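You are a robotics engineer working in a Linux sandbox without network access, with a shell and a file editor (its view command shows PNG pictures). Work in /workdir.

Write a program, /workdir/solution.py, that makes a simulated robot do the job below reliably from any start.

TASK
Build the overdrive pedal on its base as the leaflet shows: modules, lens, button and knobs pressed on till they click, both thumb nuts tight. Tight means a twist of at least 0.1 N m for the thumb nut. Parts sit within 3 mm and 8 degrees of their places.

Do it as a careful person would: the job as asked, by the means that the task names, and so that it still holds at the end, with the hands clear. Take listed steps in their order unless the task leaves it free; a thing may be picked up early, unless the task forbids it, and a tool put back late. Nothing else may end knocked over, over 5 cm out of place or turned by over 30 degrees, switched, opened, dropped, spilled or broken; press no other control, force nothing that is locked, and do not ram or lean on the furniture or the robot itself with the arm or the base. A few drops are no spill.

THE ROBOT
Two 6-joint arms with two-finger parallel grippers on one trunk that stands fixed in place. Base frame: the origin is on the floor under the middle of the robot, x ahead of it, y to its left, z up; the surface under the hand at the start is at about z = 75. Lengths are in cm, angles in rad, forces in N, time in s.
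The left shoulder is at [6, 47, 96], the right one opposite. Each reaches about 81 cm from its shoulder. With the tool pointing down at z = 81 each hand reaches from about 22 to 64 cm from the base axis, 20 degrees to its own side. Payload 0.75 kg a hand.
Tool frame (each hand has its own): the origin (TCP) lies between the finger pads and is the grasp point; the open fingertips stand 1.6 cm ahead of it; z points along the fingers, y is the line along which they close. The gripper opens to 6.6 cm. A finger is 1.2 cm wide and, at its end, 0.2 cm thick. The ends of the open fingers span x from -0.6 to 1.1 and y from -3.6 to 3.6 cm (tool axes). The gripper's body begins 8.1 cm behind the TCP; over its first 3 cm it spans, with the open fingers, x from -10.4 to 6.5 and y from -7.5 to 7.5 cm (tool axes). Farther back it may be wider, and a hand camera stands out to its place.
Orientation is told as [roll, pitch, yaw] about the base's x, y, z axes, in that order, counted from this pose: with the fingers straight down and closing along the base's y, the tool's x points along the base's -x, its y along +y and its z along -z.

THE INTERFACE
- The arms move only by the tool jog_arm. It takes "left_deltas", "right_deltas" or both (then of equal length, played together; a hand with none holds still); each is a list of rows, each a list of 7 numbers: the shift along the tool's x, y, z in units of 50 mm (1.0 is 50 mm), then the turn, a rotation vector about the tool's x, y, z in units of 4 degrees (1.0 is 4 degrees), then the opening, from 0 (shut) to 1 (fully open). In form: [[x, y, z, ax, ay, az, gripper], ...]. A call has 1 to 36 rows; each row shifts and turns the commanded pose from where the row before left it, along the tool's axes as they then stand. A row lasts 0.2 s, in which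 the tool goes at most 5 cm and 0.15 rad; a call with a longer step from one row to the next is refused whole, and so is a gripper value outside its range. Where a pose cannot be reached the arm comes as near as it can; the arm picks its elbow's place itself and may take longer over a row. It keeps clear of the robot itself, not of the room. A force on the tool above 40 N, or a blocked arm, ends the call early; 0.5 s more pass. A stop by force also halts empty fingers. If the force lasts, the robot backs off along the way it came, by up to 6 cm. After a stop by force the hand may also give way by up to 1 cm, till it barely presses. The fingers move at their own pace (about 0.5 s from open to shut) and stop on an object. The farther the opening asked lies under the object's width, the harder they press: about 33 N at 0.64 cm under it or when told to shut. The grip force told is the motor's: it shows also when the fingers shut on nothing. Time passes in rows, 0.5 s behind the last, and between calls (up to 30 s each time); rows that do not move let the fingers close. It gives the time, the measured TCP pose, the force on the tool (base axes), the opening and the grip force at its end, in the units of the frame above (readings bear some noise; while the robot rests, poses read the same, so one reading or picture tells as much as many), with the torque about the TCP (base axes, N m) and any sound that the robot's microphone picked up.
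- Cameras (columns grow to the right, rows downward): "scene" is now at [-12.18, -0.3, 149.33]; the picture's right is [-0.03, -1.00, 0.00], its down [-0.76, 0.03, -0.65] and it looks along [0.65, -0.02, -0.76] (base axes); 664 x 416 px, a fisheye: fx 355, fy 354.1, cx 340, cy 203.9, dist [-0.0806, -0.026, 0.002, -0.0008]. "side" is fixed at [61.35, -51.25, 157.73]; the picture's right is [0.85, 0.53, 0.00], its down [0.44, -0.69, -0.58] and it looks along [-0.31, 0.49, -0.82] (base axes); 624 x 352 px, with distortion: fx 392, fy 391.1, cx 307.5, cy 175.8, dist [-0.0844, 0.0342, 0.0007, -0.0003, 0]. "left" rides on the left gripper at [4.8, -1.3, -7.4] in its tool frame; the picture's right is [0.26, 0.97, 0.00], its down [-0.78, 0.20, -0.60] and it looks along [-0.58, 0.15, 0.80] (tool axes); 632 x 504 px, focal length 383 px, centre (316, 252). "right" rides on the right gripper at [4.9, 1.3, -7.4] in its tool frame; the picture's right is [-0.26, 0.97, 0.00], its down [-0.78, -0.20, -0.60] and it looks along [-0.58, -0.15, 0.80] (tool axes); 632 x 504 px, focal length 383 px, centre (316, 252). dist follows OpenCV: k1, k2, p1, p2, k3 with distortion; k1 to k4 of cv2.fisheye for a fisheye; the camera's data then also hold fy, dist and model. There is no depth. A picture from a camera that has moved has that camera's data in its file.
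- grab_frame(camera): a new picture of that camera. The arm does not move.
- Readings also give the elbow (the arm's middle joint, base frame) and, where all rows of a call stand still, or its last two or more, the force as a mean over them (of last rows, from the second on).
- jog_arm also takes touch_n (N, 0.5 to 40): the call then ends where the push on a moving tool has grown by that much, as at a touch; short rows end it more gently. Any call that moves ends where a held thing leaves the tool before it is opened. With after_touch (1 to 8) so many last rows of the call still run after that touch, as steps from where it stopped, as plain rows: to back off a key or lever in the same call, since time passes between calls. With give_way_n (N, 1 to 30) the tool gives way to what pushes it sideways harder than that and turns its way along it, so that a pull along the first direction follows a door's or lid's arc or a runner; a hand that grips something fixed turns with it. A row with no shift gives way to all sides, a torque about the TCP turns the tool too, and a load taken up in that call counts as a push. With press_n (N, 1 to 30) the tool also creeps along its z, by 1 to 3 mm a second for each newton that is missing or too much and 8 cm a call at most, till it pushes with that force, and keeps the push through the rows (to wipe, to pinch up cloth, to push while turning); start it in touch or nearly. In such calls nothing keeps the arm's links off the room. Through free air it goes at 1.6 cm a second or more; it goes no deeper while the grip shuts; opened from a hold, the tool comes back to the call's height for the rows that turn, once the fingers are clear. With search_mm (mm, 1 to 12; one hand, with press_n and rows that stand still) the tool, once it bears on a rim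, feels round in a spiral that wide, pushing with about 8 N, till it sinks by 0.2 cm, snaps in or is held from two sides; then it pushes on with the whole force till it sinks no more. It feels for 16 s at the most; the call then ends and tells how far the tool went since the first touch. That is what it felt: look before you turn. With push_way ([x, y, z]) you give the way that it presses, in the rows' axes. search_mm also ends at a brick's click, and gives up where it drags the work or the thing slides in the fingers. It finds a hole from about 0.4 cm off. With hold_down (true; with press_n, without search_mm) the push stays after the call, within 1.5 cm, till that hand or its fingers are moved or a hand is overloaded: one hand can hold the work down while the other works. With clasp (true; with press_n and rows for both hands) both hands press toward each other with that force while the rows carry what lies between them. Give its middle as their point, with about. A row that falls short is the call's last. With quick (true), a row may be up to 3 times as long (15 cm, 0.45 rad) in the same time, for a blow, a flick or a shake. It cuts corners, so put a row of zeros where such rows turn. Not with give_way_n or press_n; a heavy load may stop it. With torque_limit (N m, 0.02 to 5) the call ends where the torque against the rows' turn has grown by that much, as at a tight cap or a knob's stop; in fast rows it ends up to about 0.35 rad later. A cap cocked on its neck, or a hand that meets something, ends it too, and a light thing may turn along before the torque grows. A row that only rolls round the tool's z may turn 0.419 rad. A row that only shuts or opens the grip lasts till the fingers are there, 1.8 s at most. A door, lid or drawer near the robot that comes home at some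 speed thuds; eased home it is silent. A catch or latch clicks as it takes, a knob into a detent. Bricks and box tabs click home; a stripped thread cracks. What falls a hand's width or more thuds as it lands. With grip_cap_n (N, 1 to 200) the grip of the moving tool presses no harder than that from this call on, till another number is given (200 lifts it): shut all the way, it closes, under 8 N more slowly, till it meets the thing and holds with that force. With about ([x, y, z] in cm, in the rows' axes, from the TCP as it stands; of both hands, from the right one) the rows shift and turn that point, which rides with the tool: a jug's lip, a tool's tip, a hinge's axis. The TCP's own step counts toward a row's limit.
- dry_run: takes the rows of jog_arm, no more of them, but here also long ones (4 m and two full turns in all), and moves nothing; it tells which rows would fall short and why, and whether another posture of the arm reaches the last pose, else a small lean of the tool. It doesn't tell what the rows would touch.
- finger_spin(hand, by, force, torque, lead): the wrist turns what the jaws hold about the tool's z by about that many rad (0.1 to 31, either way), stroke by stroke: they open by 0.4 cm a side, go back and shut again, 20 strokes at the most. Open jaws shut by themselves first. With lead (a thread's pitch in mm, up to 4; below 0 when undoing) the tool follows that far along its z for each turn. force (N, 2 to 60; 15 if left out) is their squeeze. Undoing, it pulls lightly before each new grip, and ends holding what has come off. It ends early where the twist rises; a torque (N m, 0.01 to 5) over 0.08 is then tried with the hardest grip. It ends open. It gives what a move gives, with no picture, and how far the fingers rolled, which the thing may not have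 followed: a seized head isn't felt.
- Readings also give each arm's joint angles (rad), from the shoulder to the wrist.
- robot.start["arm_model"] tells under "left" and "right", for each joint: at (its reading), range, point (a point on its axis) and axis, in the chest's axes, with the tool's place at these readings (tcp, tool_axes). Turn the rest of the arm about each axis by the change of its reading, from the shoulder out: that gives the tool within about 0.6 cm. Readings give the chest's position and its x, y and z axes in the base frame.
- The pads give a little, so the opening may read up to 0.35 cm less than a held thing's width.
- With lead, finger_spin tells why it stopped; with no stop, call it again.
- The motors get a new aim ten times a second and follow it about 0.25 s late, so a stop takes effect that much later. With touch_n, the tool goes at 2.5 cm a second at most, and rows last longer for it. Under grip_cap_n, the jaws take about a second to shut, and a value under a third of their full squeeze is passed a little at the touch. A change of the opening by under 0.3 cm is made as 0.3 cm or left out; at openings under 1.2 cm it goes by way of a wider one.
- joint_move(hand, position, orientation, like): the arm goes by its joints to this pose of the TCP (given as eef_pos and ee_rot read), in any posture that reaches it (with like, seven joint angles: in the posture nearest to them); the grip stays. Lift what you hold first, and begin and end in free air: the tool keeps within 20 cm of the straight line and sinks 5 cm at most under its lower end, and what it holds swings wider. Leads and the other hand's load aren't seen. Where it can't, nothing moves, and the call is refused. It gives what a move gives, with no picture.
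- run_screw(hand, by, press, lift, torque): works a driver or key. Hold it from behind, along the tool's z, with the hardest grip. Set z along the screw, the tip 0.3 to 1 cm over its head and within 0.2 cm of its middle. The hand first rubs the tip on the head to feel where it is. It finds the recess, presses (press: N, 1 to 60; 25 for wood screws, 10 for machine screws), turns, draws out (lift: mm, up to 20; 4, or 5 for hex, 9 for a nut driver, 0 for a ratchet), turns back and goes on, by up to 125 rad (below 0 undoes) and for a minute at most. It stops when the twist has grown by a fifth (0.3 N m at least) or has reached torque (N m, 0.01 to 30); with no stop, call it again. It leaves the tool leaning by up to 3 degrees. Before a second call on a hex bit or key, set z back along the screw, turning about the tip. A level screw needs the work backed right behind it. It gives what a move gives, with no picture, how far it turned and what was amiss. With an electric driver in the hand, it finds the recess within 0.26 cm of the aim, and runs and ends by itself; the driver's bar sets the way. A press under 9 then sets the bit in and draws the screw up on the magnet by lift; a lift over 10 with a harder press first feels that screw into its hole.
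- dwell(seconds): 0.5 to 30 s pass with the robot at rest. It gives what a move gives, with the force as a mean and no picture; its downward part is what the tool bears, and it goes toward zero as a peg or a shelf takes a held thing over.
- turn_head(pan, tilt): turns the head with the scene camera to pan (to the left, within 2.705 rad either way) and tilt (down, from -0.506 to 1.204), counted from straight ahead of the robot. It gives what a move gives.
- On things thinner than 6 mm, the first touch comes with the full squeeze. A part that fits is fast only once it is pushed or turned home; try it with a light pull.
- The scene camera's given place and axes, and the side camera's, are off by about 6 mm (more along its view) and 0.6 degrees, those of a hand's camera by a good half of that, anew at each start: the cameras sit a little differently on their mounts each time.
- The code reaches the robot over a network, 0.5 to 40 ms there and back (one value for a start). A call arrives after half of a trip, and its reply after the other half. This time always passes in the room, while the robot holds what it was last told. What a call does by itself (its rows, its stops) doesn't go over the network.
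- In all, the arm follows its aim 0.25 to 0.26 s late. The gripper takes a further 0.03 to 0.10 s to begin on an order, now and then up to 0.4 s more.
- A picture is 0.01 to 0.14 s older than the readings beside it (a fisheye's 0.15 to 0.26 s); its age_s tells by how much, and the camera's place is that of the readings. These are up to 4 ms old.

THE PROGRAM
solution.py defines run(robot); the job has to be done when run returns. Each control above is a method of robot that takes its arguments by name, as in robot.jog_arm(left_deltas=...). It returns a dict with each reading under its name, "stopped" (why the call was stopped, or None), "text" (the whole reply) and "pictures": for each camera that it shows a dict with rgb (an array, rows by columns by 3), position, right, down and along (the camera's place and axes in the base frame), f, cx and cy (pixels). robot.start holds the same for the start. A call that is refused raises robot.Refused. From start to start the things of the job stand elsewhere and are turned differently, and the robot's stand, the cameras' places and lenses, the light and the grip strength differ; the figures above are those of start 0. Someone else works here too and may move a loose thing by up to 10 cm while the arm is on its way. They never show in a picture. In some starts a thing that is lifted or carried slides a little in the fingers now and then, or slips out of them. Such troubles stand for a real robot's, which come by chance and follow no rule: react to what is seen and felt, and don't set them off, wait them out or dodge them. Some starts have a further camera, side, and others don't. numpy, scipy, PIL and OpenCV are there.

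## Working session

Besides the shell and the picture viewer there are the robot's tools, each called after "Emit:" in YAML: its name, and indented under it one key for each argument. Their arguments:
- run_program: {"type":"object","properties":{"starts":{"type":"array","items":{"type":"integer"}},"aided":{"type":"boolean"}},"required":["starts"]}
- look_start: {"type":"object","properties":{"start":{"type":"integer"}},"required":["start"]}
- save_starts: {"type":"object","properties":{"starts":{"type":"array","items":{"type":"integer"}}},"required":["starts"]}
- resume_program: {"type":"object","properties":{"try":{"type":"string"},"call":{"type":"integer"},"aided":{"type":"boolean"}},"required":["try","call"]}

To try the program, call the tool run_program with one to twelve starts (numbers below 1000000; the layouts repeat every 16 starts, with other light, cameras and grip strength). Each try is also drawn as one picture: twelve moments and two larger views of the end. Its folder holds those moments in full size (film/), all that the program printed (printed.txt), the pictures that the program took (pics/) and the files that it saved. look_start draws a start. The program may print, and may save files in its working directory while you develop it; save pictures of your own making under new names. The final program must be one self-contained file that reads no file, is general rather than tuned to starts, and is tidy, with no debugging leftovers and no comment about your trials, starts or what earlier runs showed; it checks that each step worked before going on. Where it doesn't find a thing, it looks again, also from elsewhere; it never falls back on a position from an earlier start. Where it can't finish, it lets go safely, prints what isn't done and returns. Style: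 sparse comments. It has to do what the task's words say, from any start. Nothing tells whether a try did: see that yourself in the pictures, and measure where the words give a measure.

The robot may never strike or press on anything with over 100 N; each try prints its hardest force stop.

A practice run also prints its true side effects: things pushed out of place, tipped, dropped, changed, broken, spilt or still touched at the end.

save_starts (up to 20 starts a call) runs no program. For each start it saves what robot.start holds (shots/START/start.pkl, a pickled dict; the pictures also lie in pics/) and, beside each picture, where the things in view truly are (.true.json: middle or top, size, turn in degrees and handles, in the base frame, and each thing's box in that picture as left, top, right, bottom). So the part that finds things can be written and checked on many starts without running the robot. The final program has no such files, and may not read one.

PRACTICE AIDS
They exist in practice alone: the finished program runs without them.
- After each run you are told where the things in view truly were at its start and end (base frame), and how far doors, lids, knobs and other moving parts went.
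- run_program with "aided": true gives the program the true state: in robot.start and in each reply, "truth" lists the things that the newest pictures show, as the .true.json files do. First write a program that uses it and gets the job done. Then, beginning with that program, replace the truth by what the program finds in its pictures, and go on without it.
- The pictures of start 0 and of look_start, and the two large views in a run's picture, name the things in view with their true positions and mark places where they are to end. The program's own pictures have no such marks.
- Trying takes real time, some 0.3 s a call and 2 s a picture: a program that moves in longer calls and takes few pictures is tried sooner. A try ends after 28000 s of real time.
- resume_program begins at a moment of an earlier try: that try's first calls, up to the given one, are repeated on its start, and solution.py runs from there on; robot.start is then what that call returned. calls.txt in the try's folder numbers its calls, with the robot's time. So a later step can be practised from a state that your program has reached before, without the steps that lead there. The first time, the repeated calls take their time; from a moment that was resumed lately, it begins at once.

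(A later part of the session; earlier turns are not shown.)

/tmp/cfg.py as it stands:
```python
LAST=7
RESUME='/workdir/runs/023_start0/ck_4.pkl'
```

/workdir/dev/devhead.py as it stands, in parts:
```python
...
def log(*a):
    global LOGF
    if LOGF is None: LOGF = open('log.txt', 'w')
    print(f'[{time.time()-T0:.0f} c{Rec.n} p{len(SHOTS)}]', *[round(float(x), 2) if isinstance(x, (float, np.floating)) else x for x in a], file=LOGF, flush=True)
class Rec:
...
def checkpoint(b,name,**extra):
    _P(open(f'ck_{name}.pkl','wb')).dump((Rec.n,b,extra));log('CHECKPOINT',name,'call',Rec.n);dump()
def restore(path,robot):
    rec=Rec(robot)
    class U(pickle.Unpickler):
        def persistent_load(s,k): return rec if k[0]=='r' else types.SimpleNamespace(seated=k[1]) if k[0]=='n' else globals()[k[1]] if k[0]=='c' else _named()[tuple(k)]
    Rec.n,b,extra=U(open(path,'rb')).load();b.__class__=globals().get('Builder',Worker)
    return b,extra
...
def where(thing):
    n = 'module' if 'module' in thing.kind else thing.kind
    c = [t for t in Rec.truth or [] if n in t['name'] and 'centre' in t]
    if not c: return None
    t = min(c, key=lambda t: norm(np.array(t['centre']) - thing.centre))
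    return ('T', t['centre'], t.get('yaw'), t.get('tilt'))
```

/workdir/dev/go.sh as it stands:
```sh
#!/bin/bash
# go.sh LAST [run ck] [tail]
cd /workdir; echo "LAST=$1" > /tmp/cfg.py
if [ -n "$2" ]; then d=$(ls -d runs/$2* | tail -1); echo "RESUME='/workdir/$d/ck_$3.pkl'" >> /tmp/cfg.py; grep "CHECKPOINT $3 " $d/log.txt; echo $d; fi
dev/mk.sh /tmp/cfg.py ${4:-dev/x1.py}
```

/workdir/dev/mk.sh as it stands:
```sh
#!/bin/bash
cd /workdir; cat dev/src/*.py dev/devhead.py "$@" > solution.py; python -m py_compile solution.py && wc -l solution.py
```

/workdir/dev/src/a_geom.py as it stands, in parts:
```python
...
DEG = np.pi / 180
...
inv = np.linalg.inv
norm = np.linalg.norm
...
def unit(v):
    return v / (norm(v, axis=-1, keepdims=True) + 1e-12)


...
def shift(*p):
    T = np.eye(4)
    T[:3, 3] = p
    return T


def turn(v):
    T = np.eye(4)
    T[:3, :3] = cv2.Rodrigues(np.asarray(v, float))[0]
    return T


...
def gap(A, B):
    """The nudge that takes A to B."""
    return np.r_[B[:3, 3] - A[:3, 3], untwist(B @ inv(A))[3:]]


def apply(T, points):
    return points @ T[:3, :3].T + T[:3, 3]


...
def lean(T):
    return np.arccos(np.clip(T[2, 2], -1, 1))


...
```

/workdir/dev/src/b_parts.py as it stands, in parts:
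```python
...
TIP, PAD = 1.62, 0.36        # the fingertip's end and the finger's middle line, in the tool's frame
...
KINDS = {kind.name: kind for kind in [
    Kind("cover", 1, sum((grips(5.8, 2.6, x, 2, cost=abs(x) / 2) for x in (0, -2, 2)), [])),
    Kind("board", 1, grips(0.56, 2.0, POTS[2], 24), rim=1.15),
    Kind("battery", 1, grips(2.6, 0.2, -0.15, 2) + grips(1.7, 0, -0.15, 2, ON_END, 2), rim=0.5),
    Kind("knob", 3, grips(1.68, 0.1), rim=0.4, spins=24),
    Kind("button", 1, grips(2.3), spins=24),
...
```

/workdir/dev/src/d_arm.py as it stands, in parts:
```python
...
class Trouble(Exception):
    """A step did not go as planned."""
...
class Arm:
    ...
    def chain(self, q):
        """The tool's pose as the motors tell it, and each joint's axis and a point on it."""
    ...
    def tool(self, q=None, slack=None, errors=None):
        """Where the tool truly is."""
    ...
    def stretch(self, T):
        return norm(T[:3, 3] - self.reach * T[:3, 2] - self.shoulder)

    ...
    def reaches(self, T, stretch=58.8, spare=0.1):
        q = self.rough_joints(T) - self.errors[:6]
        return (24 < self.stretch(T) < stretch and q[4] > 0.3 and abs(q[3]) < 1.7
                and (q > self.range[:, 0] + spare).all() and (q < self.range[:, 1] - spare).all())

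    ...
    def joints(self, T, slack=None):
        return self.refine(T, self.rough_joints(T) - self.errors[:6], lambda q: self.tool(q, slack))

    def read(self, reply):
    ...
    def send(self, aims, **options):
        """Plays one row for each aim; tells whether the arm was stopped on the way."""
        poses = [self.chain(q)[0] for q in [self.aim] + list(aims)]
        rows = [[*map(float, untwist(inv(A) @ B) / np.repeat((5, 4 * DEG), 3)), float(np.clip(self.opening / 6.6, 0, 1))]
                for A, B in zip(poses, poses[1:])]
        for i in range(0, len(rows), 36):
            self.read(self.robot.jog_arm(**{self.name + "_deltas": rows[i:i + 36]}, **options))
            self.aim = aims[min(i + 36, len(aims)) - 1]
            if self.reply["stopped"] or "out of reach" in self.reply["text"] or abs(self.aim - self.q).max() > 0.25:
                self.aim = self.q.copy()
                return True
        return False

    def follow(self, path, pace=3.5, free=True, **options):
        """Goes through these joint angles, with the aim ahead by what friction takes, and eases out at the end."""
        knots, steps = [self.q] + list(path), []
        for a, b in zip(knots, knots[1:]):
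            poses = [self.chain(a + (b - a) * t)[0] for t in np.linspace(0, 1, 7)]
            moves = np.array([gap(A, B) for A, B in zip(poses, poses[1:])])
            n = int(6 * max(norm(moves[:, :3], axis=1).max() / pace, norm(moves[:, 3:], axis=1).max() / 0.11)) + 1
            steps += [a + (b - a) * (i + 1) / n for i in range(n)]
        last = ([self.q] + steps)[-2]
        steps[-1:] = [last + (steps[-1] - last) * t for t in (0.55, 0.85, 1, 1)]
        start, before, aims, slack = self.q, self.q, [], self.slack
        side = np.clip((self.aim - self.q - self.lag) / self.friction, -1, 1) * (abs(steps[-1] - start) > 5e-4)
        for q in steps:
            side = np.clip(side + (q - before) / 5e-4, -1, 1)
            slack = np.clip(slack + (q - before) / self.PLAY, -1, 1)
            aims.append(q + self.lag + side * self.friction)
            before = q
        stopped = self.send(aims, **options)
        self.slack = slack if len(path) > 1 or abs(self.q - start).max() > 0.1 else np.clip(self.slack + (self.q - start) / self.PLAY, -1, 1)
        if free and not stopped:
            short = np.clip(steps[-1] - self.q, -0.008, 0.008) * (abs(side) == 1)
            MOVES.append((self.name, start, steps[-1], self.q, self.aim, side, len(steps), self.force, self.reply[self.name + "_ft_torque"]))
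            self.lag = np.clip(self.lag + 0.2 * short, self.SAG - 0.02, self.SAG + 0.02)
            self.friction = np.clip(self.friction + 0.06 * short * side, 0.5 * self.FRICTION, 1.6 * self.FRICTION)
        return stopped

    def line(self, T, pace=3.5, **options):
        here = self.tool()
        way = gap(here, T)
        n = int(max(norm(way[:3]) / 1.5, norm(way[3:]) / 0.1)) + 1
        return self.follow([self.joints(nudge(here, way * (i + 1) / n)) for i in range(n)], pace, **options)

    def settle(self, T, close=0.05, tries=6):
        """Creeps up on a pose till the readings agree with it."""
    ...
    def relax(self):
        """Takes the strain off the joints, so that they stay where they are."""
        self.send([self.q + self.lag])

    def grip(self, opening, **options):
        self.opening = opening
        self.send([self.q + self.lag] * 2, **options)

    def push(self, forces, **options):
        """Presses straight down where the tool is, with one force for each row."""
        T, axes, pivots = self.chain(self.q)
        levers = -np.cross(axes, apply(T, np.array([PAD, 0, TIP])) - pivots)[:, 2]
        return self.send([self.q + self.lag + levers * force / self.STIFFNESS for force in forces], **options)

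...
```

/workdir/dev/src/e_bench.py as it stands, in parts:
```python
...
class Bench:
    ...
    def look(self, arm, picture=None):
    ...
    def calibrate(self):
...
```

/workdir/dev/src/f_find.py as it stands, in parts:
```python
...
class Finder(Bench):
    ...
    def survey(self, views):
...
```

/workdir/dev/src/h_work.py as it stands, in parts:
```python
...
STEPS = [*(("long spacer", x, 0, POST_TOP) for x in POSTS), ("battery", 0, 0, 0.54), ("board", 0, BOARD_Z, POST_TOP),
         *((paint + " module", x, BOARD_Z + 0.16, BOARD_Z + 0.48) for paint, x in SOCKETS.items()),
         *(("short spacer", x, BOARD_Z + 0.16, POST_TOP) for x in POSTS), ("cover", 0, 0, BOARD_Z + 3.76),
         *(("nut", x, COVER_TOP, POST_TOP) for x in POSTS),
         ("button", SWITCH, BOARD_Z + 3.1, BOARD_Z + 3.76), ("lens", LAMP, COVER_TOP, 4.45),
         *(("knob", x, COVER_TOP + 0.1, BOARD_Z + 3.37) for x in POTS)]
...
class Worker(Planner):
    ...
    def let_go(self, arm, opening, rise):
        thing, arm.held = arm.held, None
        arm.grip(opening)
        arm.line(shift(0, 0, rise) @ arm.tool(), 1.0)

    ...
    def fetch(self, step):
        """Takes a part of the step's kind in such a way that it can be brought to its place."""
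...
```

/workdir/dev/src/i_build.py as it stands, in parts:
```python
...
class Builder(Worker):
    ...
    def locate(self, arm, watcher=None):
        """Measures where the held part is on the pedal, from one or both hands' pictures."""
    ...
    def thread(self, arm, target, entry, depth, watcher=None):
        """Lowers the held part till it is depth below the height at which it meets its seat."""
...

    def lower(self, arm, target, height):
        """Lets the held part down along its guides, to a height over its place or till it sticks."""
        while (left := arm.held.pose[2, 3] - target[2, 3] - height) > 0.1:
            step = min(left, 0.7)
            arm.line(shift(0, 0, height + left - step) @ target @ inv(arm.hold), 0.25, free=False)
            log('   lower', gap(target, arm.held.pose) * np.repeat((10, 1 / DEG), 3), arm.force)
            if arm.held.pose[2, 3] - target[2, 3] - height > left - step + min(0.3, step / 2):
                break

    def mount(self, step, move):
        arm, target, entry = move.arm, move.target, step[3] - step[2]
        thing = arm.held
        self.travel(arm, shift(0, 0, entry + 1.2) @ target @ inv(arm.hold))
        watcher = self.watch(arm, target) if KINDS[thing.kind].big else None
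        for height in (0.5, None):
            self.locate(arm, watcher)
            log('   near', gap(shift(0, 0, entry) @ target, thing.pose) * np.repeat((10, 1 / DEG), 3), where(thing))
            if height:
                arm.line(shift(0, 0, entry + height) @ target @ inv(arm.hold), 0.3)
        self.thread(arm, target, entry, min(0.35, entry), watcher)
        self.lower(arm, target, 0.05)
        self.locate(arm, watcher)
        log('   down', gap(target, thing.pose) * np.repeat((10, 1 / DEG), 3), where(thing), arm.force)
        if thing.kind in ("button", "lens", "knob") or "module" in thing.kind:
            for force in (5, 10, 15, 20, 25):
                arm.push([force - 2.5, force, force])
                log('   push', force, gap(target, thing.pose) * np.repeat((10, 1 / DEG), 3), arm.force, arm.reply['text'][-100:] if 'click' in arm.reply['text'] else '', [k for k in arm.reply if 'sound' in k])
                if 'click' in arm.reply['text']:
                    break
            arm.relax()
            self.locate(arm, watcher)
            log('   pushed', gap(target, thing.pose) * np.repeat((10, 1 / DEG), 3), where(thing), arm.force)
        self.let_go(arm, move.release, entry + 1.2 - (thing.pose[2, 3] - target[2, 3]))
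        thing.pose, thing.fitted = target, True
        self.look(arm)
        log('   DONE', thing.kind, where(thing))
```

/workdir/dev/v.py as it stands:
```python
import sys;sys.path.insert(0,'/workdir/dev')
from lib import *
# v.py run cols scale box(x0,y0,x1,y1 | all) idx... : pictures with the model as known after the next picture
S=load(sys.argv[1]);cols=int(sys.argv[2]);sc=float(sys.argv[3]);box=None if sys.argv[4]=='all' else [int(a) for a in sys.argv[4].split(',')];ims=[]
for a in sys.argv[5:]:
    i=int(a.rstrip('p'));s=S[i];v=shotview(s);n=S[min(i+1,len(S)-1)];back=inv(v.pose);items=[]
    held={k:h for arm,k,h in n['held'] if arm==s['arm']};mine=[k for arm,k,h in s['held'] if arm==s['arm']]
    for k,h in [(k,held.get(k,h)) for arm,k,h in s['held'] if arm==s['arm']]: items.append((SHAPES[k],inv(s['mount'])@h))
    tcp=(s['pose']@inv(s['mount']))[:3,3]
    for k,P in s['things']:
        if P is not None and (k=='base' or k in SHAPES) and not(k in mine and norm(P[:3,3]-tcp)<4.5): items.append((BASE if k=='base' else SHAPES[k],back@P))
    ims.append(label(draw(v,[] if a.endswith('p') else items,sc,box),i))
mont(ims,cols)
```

```bash
cd /workdir; W=190 dev/L | grep -v "locate\|lower\|above"
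```

```text
/workdir/runs/024_start0
[4 c277 p0] move red module right stage 1.78 (52.8,-18.2) yaw 8 pitch 8 st 52.6 -> (34.6,-4.1) yaw 60 pitch 8 st 49.0 w 1.4 open 2.0 hold [ 0.36 -0. 1.3 ]
[13 c280 p1] sight red module 0.94 [ 0.58 -0.65 0.05 0.02 -0.02 0.03] 0.15
[16 c282 p2] sight red module 1.01 [-0.02 1.07 -0.14 -0.13 -0.06 -0.57] 0.15
[18 c284 p2] at grip [ 0.18 -0.03 -0.65 0. -0.01 0.21]
[20 c285 p2] gripped 1.33 1.4 32.7 [ 1.26 -0.33 -0.17 -0.15 -0.24 0.38]
[23 c287 p3] gauge red module 0.78 36.17 [ 0.16 -0. -0.25 -0.02 0.43 -0.02] width 1.33
[29 c289 p4] gauge red module 0.79 36.15 [ 0.01 -0.15 0.14 -0.04 -0.19 0.03] width 1.33
[39 c292 p4] set down [-1.2 -0.1 -0.54 -0.12 0.17 -0.02]
[44 c294 p4] move red module right stage 2.7 (33.4,-3.6) yaw 150 pitch -45 st 52.9 -> (34.5,3.9) yaw 90 pitch 45 st 46.7 w 2.0 open 3.2 hold [0.36 0. 1.57]
[51 c296 p5] sight red module 0.96 [-0.69 -0.14 0.52 0.16 0.16 -0. ] 0.05
[53 c298 p6] sight red module 1.02 [ 0.13 -0.09 0.16 0.06 -0.16 0.28] 0.05
[59 c304 p6] at grip [ 0.15 0.34 0.38 -0.13 0.08 0.13]
[62 c305 p6] gripped 1.89 2.0 33.1 [ 0.3 0.88 0.63 -0.06 0.08 0.27]
[65 c307 p7] gauge red module 0.85 41.4 [-0.16 -0.02 0.47 0.02 -0.33 -0.26] width 1.89
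[74 c309 p8] gauge red module 0.75 40.4 [ 0.21 -0.03 -0.2 -0.01 -0.43 -0.01] width 1.89
[86 c312 p8] set down [-0.07 0.21 -0.99 0.16 0.3 -0.23]
[89 c314 p8] move red module left final 0.23 (34.5,4.3) yaw -90 pitch 0 st 51.2 -> (42.2,9.3) yaw -90 pitch 0 st 52.4 w 2.0 open 3.2 hold [0.36 0. 1.42]
[96 c317 p9] sight red module 1.08 [-0.74 2.39 0.07 0.13 0.01 0.68] 0.05
[98 c319 p10] sight red module 1.07 [ 0.1 -0.02 -0.01 0.17 -0. -0.67] 0.05
[102 c323 p10] at grip [-0.29 0.33 0.22 0.16 0.06 0.18]
[104 c324 p10] gripped 1.89 2.0 32.5 [-0.19 0.14 0.18 0.11 -0.01 0.21]
[106 c326 p11] gauge red module 0.87 38.09 [-0.06 -0.05 0.04 0.01 -0.07 -0.02] width 1.89
[110 c328 p12] near [ 0.73 -0.42 11.9 0.09 0.03 0.18] ('T', [42.8, 9.6, 80.7], -90.0, 180)
[113 c330 p13] near [ 0.74 -0.4 5.1 0.17 0.02 0.12] ('T', [42.8, 9.6, 80.0], -90.0, 180)
[124 c335 p15] PECK [0. 0.] [-0.31 0.32 -0.25 0.02 -0.08 -0.28] ('T', [42.7, 9.7, 79.5], -90.0, 180) [-0.3 0.9 6.5]
[134 c339 p17] PECK [0. 0.] [-0.68 -0.64 -0.24 -0.14 0.06 0.04] ('T', [42.7, 9.6, 79.5], -90.0, 179) [ 0.1 -0.1 6.7]
[146 c344 p19] PECK [0.8 0. ] [ 1.95 0.9 -0.04 0.22 -0.13 -0.12] ('T', [42.9, 9.7, 79.5], -90.0, 180) [1.6 0.2 6.7]
[159 c350 p21] PECK [0. 0.8] [-0.65 0.55 0.05 -0.32 -0.09 -0.24] ('T', [42.7, 9.7, 79.5], -90.0, 179) [-0.6 1.6 8.7]
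[170 c354 p23] PECK [-0.8 0. ] [-2.33 -0.41 -1.14 -0.04 0.07 0.13] ('T', [42.5, 9.6, 79.4], -90.0, 179) [ 0.6 -0.1 5.6]
[182 c359 p25] PECK [-0. -0.8] [-1.04 -0.96 -0.13 -0.06 0.11 -0.01] ('T', [42.6, 9.6, 79.5], -90.0, 179) [-1.9 2.5 5.6]
[196 c365 p27] PECK [1.32 0.72] [ 1.16 0.92 0.12 -0.02 0.18 -0.14] ('T', [42.8, 9.7, 79.5], -90.0, 179) [-1.2 1.8 5.6]
[209 c371 p29] PECK [0.04 1.5 ] [-0.1 1.48 0.13 0.03 0.01 -0.02] ('T', [42.7, 9.8, 79.5], -90.0, 179) [0. 0.7 3.7]
[223 c377 p31] PECK [-1.28 0.78] [-2.43 1.61 0.07 0.22 0.22 -0.11] ('T', [42.5, 9.8, 79.5], -90.0, 179) [-1.8 1. 4.7]
[241 c383 p33] PECK [-1.32 -0.72] [-2.01 0.6 0.07 0.04 0.12 0.06] ('T', [42.5, 9.7, 79.5], -90.0, 179) [-1.9 3.5 5.2]
[256 c389 p35] PECK [-0.04 -1.5 ] [-0.05 -1.75 0.03 0.13 0.1 -0. ] ('T', [42.8, 9.4, 79.5], -90.0, 179) [-1.9 0.6 7.6]
[271 c395 p37] PECK [ 1.28 -0.78] [ 1.83 -1.2 0.09 -0.16 -0.16 -0.04] ('T', [42.9, 9.5, 79.5], -90.0, 179) [0.3 1.1 4.7]
[271 c395 p37] Traceback (most recent call last):
 File "solution.py", line 1793, in run
 try: f(robot)
 ~^^^^^^^
 File "solution.py", line 1813, in run
 b.mount(STEPS[i], b.fetch(STEPS[i]))
 ~~~~~~~^^^^^^^^^^^^^^^^^^^^^^^^^^^^^
 File "solution.py", line 1709, in mount
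 self.thread(arm, target, entry, min(0.35, entry), watcher)
 ~~~~~~~~~~~^^^^^^^^^^^^^^^^^^^^^^^^^^^^^^^^^^^^^^^^^^^^^^^
 File "solution.py", line 1688, in thread
 raise Trouble(f"the {thing.kind} did not go in")
<run_path>.Trouble: the red module did not go in
```

```bash
cd /workdir; python dev/v.py 024 4 1.9 230,130,400,310 0p 1p 3p 4p 5p 7p 8p 9p 11p 12p 14p 14
```

```text
(no output)
```

View /tmp/a.png

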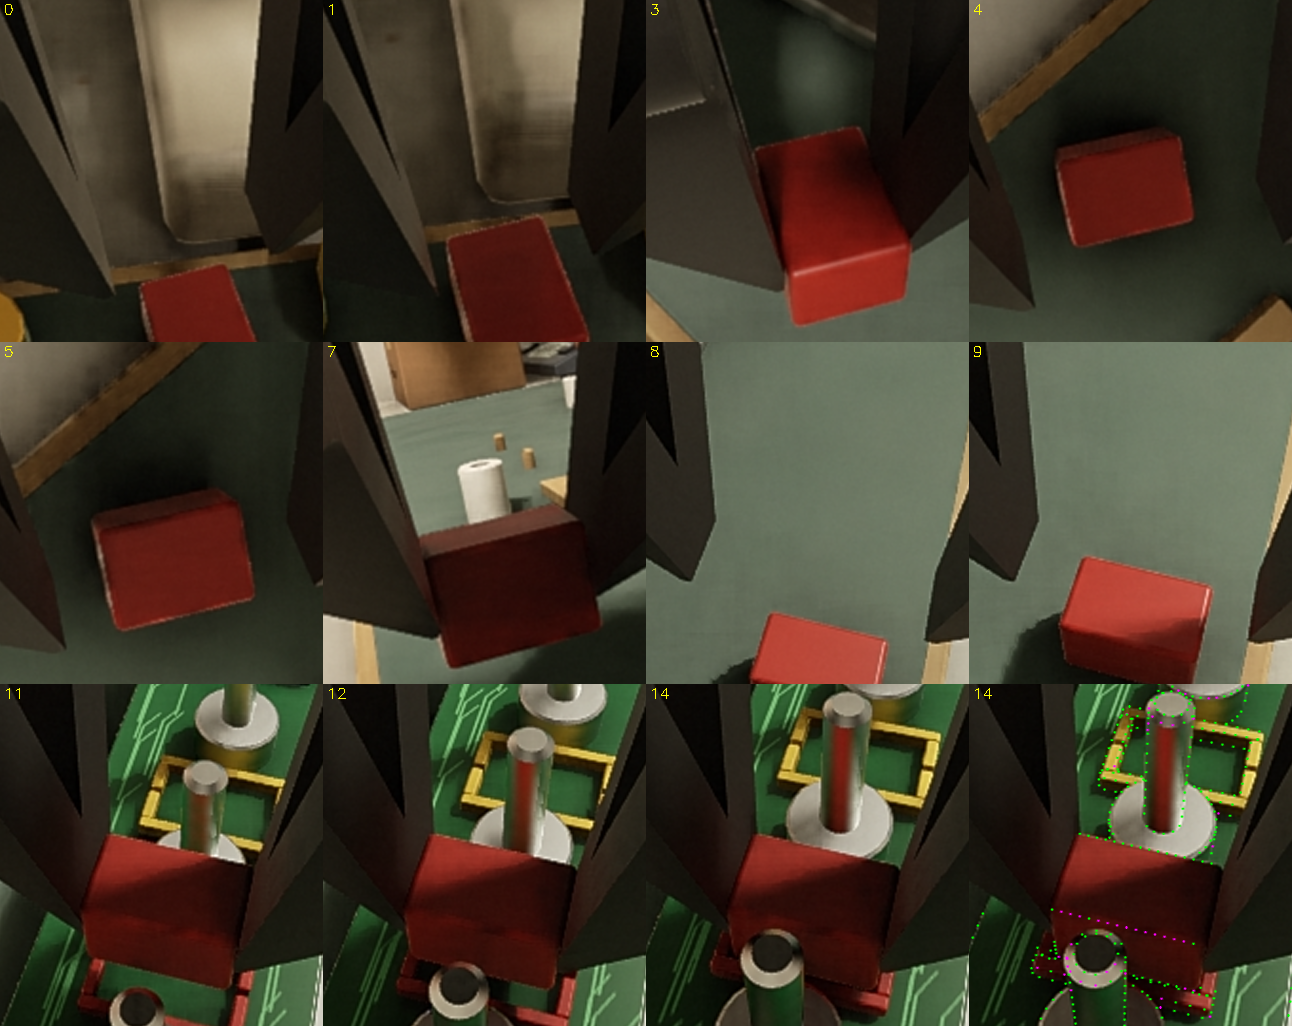

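```bash
cd /workdir; python dev/v.py 024 2 5 255,235,385,320 14p 14 22p 22; cp /tmp/a.png /tmp/b.png; python dev/v.py 024 2 1 all 14p 14
```

```text
(no output)
```

View /tmp/b.png

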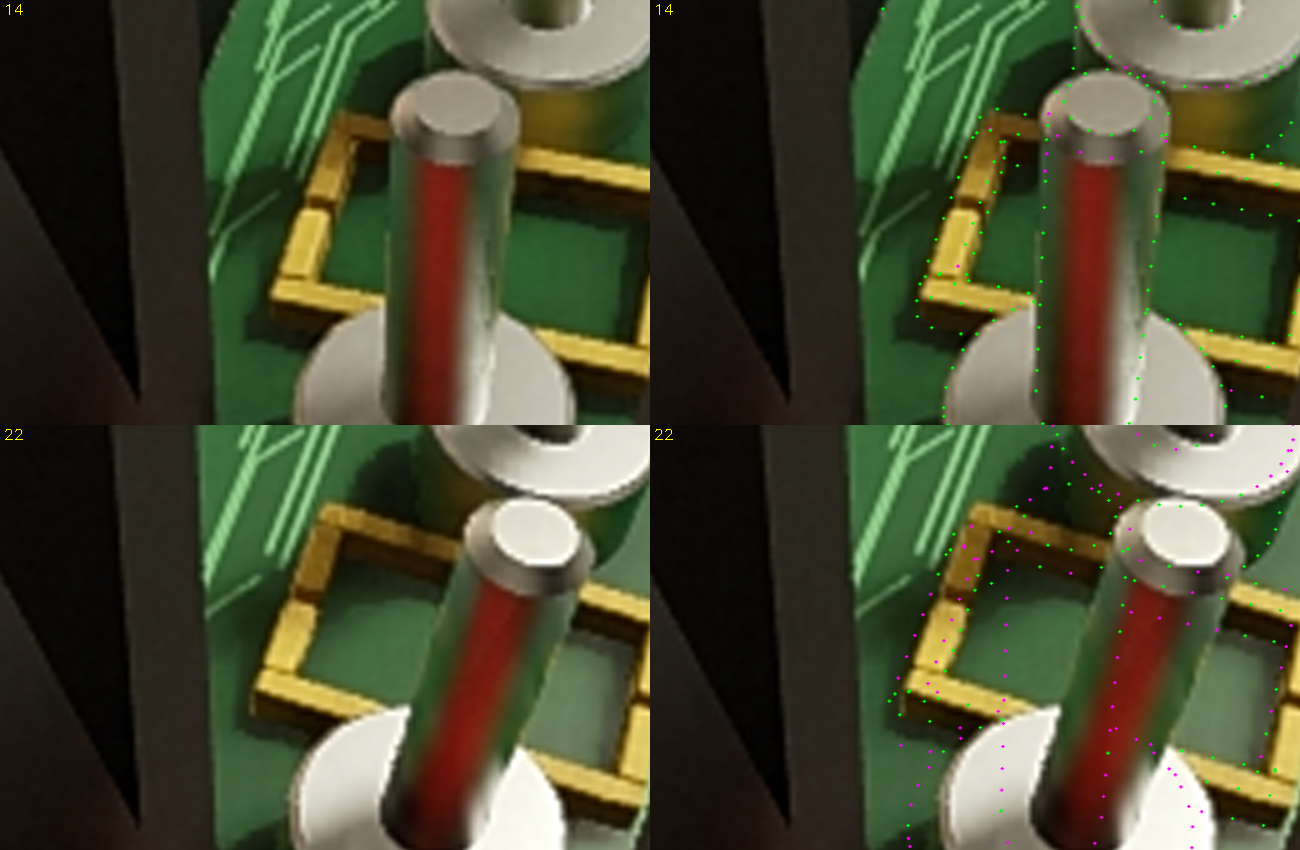

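View /tmp/a.png

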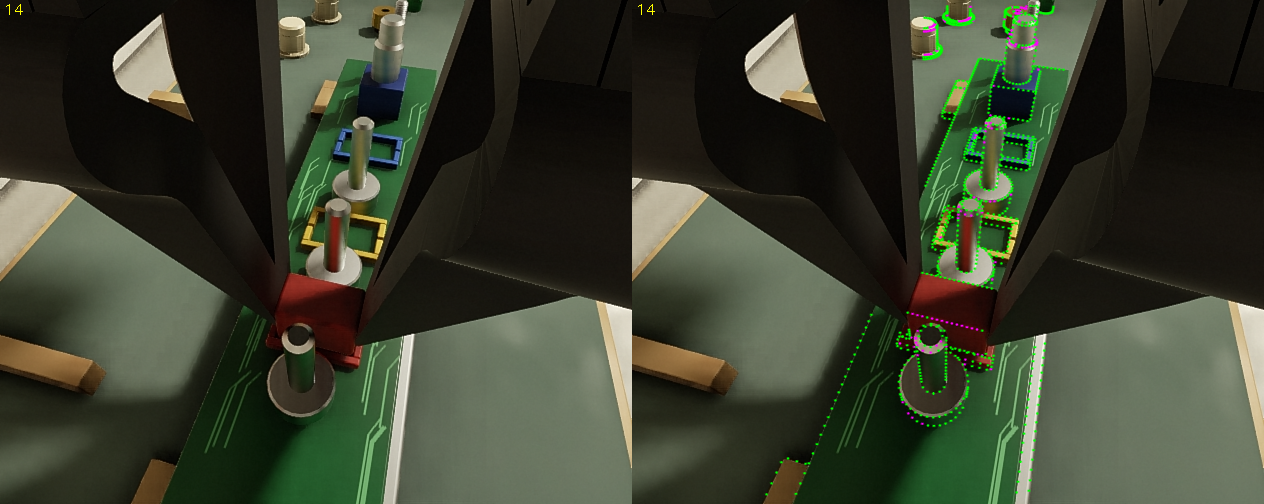

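```bash
cd /workdir; python - <<'E'
def sub(f,a,b,n=1):
    s=open(f).read(); assert s.count(a)>=1,(f,a); open(f,'w').write(s.replace(a,b) if n==0 else s.replace(a,b,n))
f='dev/src/i_build.py'
sub(f,'''    def lower(self''','''    def tuck(self, arm, target, entry):
        """Sets a box into its frame: one corner goes in first and is drawn to the walls, then the box is levelled."""
        thing = arm.held
        size, foot = KINDS[thing.kind].size[:2], KINDS[thing.kind].foot
        centre = target[:3, 3] + Z * foot
        sides = target[:3, :2] * size / 2

        def pose(signs, outward, height, tilt):
            ways = unit(sides.T) * np.array(signs)[:, None]
            corner = centre + sides @ signs
            tipped = turn(np.cross(Z, (tilt / size) @ ways))
            return shift(*corner + outward * ways.sum(0) + Z * height) @ tipped @ shift(*-corner) @ target @ inv(arm.hold)

        corners = [signs for signs in itertools.product((1, -1), repeat=2) if arm.reaches(pose(signs, 0, entry, 0.3), 59.5)]
        corners.sort(key=lambda signs: arm.stretch(pose(signs, 0, entry, 0.3)))
        for signs in (corners[:1] * 2 + corners) * 2:
            if (low := target[2, 3] + entry + 0.4 - thing.pose[2, 3]) > 0:
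                arm.line(shift(0, 0, low) @ arm.tool(), 0.3, free=False)
            arm.line(pose(signs, -0.15, entry + 0.4, 0.3), 0.5)
            self.locate(arm)
            log('   above', gap(pose(signs, -0.15, entry + 0.4, 0.3), arm.tool()) * np.repeat((10, 1 / DEG), 3), where(thing), signs)
            way = [(-0.15, entry + 0.2, 0.3), (-0.15, entry - 0.2, 0.3), (0.22, entry - 0.2, 0.3),
                   *((0.22, entry - 0.3, tilt) for tilt in (0.25, 0.2, 0.15, 0.1, 0.05, 0)), (0.1, entry - 0.4, 0)]
            arm.follow([arm.joints(pose(signs, *point)) for point in way], 0.15, free=False)
            self.locate(arm)
            log('   TUCK', gap(shift(0, 0, entry) @ target, thing.pose) * np.repeat((10, 1 / DEG), 3), where(thing), arm.force)
            if thing.pose[2, 3] - target[2, 3] < entry - 0.15 and lean(inv(target) @ thing.pose) < 0.12 / size.max() + 0.02:
                return
        raise Trouble(f"the {thing.kind} did not go in")

    def lower(self''')
sub(f,'''        self.thread(arm, target, entry, min(0.35, entry), watcher)
''','''        if KINDS[thing.kind].round or watcher:
            self.thread(arm, target, entry, min(0.35, entry), watcher)
        else:
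            self.tuck(arm, target, entry)
''')
sub('dev/src/d_arm.py','norm(moves[:, 3:], axis=1).max() / 0.11)','norm(moves[:, 3:], axis=1).max() / min(0.11, pace / 4))')
E
cat > dev/x1.py <<'E'
@guarded
def run(robot):
    if 'RESUME' in globals():
        b, e = restore(RESUME, robot); first = e.get('done', 0); move = e.get('move')
    else:
        b = Builder(Rec(robot)); b.survey(b.calibrate()); first = 0; move = None; checkpoint(b, '0')
    for i in range(first, LAST):
        if move is None:
            move = b.fetch(STEPS[i])
            checkpoint(b, f'{i}h', done=i, move=move)
        b.mount(STEPS[i], move); move = None
        checkpoint(b, str(i + 1), done=i + 1)
E
dev/go.sh 7 023 4
```

```text
[198 c277 p35] CHECKPOINT 4 call 277
runs/023_start0
1850 solution.py
```

Emit:
resume_program:
  try: "023_start0"
  call: 277
  aided: true

```text
start 0: the program ran to its end; ended at 493 s after 58 calls; force stops 0; side effects: pedal module0 is still touched; picture: runs/025_start0/film.png
truly, at the start (base frame, cm): block battery middle [35.0, -25.1, 76.7], turned -85.0 degrees; long spacer middle [34.1, 17.0, 76.8], turned 104.0 degrees; long spacer middle [40.4, 36.5, 76.8], turned 125.0 degrees; pedal circuit board middle [52.0, 5.0, 78.8], turned -90.0 degrees; short spacer middle [37.0, 15.4, 76.7], turned -59.0 degrees; short spacer middle [46.1, 34.3, 76.7], turned -54.0 degrees; pedal cover middle [51.8, 30.5, 78.2], turned -90.0 degrees; tone module middle [53.4, -18.2, 76.5], turned 93.0 degrees; tone module middle [53.8, -21.0, 76.6], turned -96.0 degrees; tone module middle [44.3, -25.2, 76.5], turned 1.0 degrees; thumb nut middle [44.2, -15.0, 76.5], turned -47.0 degrees; thumb nut middle [53.7, -14.7, 76.5], turned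 18.0 degrees; lamp lens middle [42.5, -19.2, 76.4], turned -23.0 degrees; foot button middle [44.3, -31.6, 76.5], turned 173.0 degrees; pedal knob middle [49.5, -10.4, 76.8], turned 159.0 degrees; pedal knob middle [48.5, -15.8, 76.8], turned 88.0 degrees
truly, at the end (base frame, cm): pedal circuit board middle [42.7, 5.0, 80.2], turned -90.0 degrees; short spacer middle [46.1, 34.3, 76.7], turned -54.0 degrees; pedal cover middle [51.8, 30.5, 78.2], turned -90.0 degrees; tone module middle [42.7, 9.7, 79.1], turned -90.0 degrees; tone module middle [53.8, -21.0, 76.6], turned -96.0 degrees; tone module middle [44.3, -25.2, 76.5], turned 5.0 degrees; thumb nut middle [44.2, -15.0, 76.5], turned -47.0 degrees; thumb nut middle [53.7, -14.7, 76.5], turned 18.0 degrees; lamp lens middle [42.5, -19.2, 76.4], turned -23.0 degrees; foot button middle [44.3, -31.6, 76.5], turned 173.0 degrees; pedal knob middle [49.5, -10.4, 76.8], turned 159.0 degrees; pedal knob middle [48.5, -15.8, 76.8], turned 88.0 degrees; pedal knob middle [53.5, -24.9, 76.8], turned 104.0 degrees; pedal base middle [42.7, 5.0, 78.7], turned -90.0 degrees; pedal kit board middle [44.2, 5.0, 75.9], turned -90.0 degrees; pedal leaflet middle [66.3, 6.1, 89.3], turned -86.0 degrees
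truly, parts that move: adding machine one key slides from 0 (shut) to 3 (open) mm: -0 at the start, -0 to -0 on the way, -0 at the end; adding machine zero key slides from 0 (shut) to 3 (open) mm: -0 at the start, -0 to -0 on the way, -0 at the end; adding machine two key slides from 0 (shut) to 3 (open) mm: -0 at the start, -0 to -0 on the way, -0 at the end
~~~~~~~~~~~~~^^^^^^^^^^^^^^^^^^^^^^^^^^^^^^^^^^^^^^^^^^^^^^^^^^^^^^
  File "solution.py", line 1778, in f
    o = getattr(s.r, k)(**kw); Rec.n += 1
           ~~~~~~~~~~~~^^
Refused: row 1 steps farther than a row can; nothing moved

145 s
```

```bash
cd /workdir; W=190 dev/L | grep -v "locate\|sight\|gauge\|grip\|near"
```

```text
/workdir/runs/025_start0
[4 c277 p0] move red module right stage 1.78 (52.8,-18.2) yaw 8 pitch 8 st 52.6 -> (34.6,-4.1) yaw 60 pitch 8 st 49.0 w 1.4 open 2.0 hold [ 0.36 -0. 1.3 ]
[34 c292 p4] set down [ 0.67 0.82 0.07 0.32 0.17 -0.09]
[39 c294 p4] move red module right stage 2.71 (33.2,-3.7) yaw 150 pitch -45 st 52.8 -> (34.5,3.9) yaw 90 pitch 45 st 46.7 w 2.0 open 3.2 hold [0.36 0. 1.57]
[75 c308 p8] set down [-0.25 -0.95 -1.6 -0.03 0.24 -0.15]
[78 c310 p8] move red module left final 0.23 (34.6,4.5) yaw -90 pitch 0 st 51.2 -> (42.2,9.3) yaw -90 pitch 0 st 52.4 w 2.0 open 3.2 hold [0.36 0. 1.42]
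[93 c320 p11] CHECKPOINT 4h call 320
[103 c326 p14] above [ 0.97 -1.64 -0.17 -0.05 0.19 -0.41] ('T', [42.8, 9.6, 80.2], -91.0, 163) (-1, -1)
[124 c328 p15] TUCK [ 0.32 0.15 -2.33 0.05 -0.05 -0.06] ('T', [42.7, 9.8, 79.3], -90.0, 180) [-2.4 2.6 -0.1]
[125 c329 p16] down [ 0.35 0.08 0.86 0.11 -0.05 -0.09] ('T', [42.7, 9.8, 79.3], -90.0, 180) [-2.4 2.6 -0.1]
[129 c330 p16] push 5 [-0.07 0.17 -0.44 0.22 0.07 -0.09] [-1.1 1.7 1.8] []
[133 c331 p16] push 10 [ 0.34 0.44 -0.62 0.33 -0.09 -0.14] [-1. 1.6 9.6] []
[136 c332 p16] push 15 [ 0.29 -0.06 -0.81 0.31 -0.11 -0.2 ] [-1.8 2.9 18.7] []
[141 c333 p16] push 20 [ 0.61 0.15 -1.12 0.52 -0.18 -0.22] [-2.2 1.4 23. ] []
[145 c334 p16] push 25 [ 1.31 -0.02 -1.2 0.94 -0.24 -0.46] [-1.8 1.1 30.7] []
[145 c334 p16] Traceback (most recent call last):
 File "solution.py", line 1826, in run
 try: f(robot)
 ~^^^^^^^
 File "solution.py", line 1849, in run
 b.mount(STEPS[i], move); move = None
 ~~~~~~~^^^^^^^^^^^^^^^^
 File "solution.py", line 1752, in mount
 arm.relax()
 ~~~~~~~~~^^
 File "solution.py", line 831, in relax
 self.send([self.q + self.lag])
 ~~~~~~~~~^^^^^^^^^^^^^^^^^^^^^
 File "solution.py", line 781, in send
 self.read(self.robot.jog_arm(**{self.name + "_deltas": rows[i:i + 36]}, **options))
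 ~~~~~~~~~~~~~~~~~~^^^^^^^^^^^^^^^^^^^^^^^^^^^^^^^^^^^^^^^^^^^^^^^^^^^^^^
 File "solution.py", line 1778, in f
 o = getattr(s.r, k)(**kw); Rec.n += 1
 ~~~~~~~~~~~~^^
Refused: row 1 steps farther than a row can; nothing moved
```

```bash
cd /workdir; python - <<'E'
def sub(f,a,b,n=1):
    s=open(f).read(); assert s.count(a)>=1,(f,a); open(f,'w').write(s.replace(a,b) if n==0 else s.replace(a,b,n))
f='dev/src/d_arm.py'
sub(f,'''        poses = [self.chain(q)[0] for q in [self.aim] + list(aims)]
''','''        knots, aims = [self.aim] + list(aims), []
        for a, b in zip(knots, knots[1:]):
            step = gap(self.chain(a)[0], self.chain(b)[0])
            aims += list(np.linspace(a, b, int(max(norm(step[:3]) / 4.5, norm(step[3:]) / 0.135)) + 2)[1:])
        poses = [self.chain(q)[0] for q in [self.aim] + aims]
''')
f='dev/src/i_build.py'
s=open(f).read()
a=s.index('''        if thing.kind in ("button"''');b=s.index("        self.let_go(arm, move.release, entry")
s=s[:a]+'''        clicks = thing.kind in ("button", "lens", "knob") or "module" in thing.kind
        clicked = clicks and self.press(arm, 20)
'''+s[b:]
s=s.replace('''        self.look(arm)
        log('   DONE\'''','''        if clicks and not clicked:
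            self.thumb(arm, thing)
        self.look(arm)
        log('   DONE\'''')
s=s.replace('''    def mount(self''','''    def press(self, arm, most):
        """Pushes down harder and harder; tells whether something clicked."""
        force, before = 4, arm.tool()
        for _ in range(14):
            stopped = arm.push([force] * 3)
            log('   push', force, gap(before, arm.tool()) * np.repeat((10, 1 / DEG), 3), arm.force, stopped)
            clicked = "click" in arm.reply["text"]
            if clicked or stopped or arm.force[2] > most:
                break
            force += 3
        arm.relax()
        return clicked

    def thumb(self, arm, thing):
        """Presses on a part's top with the shut fingertips."""
        T = arm.tool()
        top = thing.centre + Z * KINDS[thing.kind].size[2] / 2
        T = shift(*top - apply(T, np.array([PAD, 0, TIP]))) @ T
        arm.grip(0)
        arm.settle(shift(0, 0, 0.4) @ T, 0.1, 3)
        arm.line(shift(0, 0, -0.1) @ T, 0.15, free=False)
        clicked = self.press(arm, 36)
        arm.line(shift(0, 0, 2) @ T, 0.7)
        return clicked

    def mount(self''')
open(f,'w').write(s)
E
dev/go.sh 7 025 4h
```

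```text
[93 c320 p11] CHECKPOINT 4h call 320
runs/025_start0
1874 solution.py
```

Emit:
resume_program:
  try: "025_start0"
  call: 320
  aided: true

```text
start 0: the program ran to its end; ended at 749 s after 187 calls; force stops 1, the hardest at 40 N; side effects: none; picture: runs/026_start0/film.png
truly, at the start (base frame, cm): block battery middle [35.0, -25.1, 76.7], turned -85.0 degrees; long spacer middle [34.1, 17.0, 76.8], turned 104.0 degrees; long spacer middle [40.4, 36.5, 76.8], turned 125.0 degrees; pedal circuit board middle [52.0, 5.0, 78.8], turned -90.0 degrees; short spacer middle [37.0, 15.4, 76.7], turned -59.0 degrees; short spacer middle [46.1, 34.3, 76.7], turned -54.0 degrees; pedal cover middle [51.8, 30.5, 78.2], turned -90.0 degrees; tone module middle [53.4, -18.2, 76.5], turned 93.0 degrees; tone module middle [53.8, -21.0, 76.6], turned -96.0 degrees; tone module middle [44.3, -25.2, 76.5], turned 1.0 degrees; thumb nut middle [44.2, -15.0, 76.5], turned -47.0 degrees; thumb nut middle [53.7, -14.7, 76.5], turned 18.0 degrees; lamp lens middle [42.5, -19.2, 76.4], turned -23.0 degrees; foot button middle [44.3, -31.6, 76.5], turned 173.0 degrees; pedal knob middle [49.5, -10.4, 76.8], turned 159.0 degrees; pedal knob middle [48.5, -15.8, 76.8], turned 88.0 degrees
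truly, at the end (base frame, cm): pedal circuit board middle [42.7, 5.1, 80.2], turned -90.0 degrees; short spacer middle [46.1, 34.3, 76.7], turned -54.0 degrees; pedal cover middle [51.8, 30.5, 78.2], turned -90.0 degrees; tone module middle [42.8, 9.8, 79.2], turned -90.0 degrees; tone module middle [42.7, 6.4, 79.2], turned -91.0 degrees; tone module middle [42.7, 1.9, 79.2], turned -91.0 degrees; thumb nut middle [44.2, -15.0, 76.5], turned -47.0 degrees; thumb nut middle [53.7, -14.7, 76.5], turned 18.0 degrees; lamp lens middle [42.5, -19.2, 76.4], turned -23.0 degrees; foot button middle [44.3, -31.6, 76.5], turned 173.0 degrees; pedal knob middle [49.5, -10.4, 76.8], turned 159.0 degrees; pedal knob middle [48.5, -15.8, 76.8], turned 88.0 degrees; pedal knob middle [53.5, -24.9, 76.8], turned 104.0 degrees; pedal base middle [42.7, 5.0, 78.7], turned -90.0 degrees; pedal kit board middle [44.2, 5.0, 75.9], turned -90.0 degrees; pedal leaflet middle [66.3, 6.1, 89.3], turned -86.0 degrees
truly, parts that move: adding machine zero key slides from 0 (shut) to 3 (open) mm: -0 at the start, -0 to -0 on the way, -0 at the end; adding machine one key slides from 0 (shut) to 3 (open) mm: -0 at the start, -0 to -0 on the way, -0 at the end; adding machine two key slides from 0 (shut) to 3 (open) mm: -0 at the start, -0 to -0 on the way, -0 at the end; adding machine total key slides from 0 (shut) to 3 (open) mm: -0 at the start, -0 to -0 on the way, -0 at the end
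590 s
```

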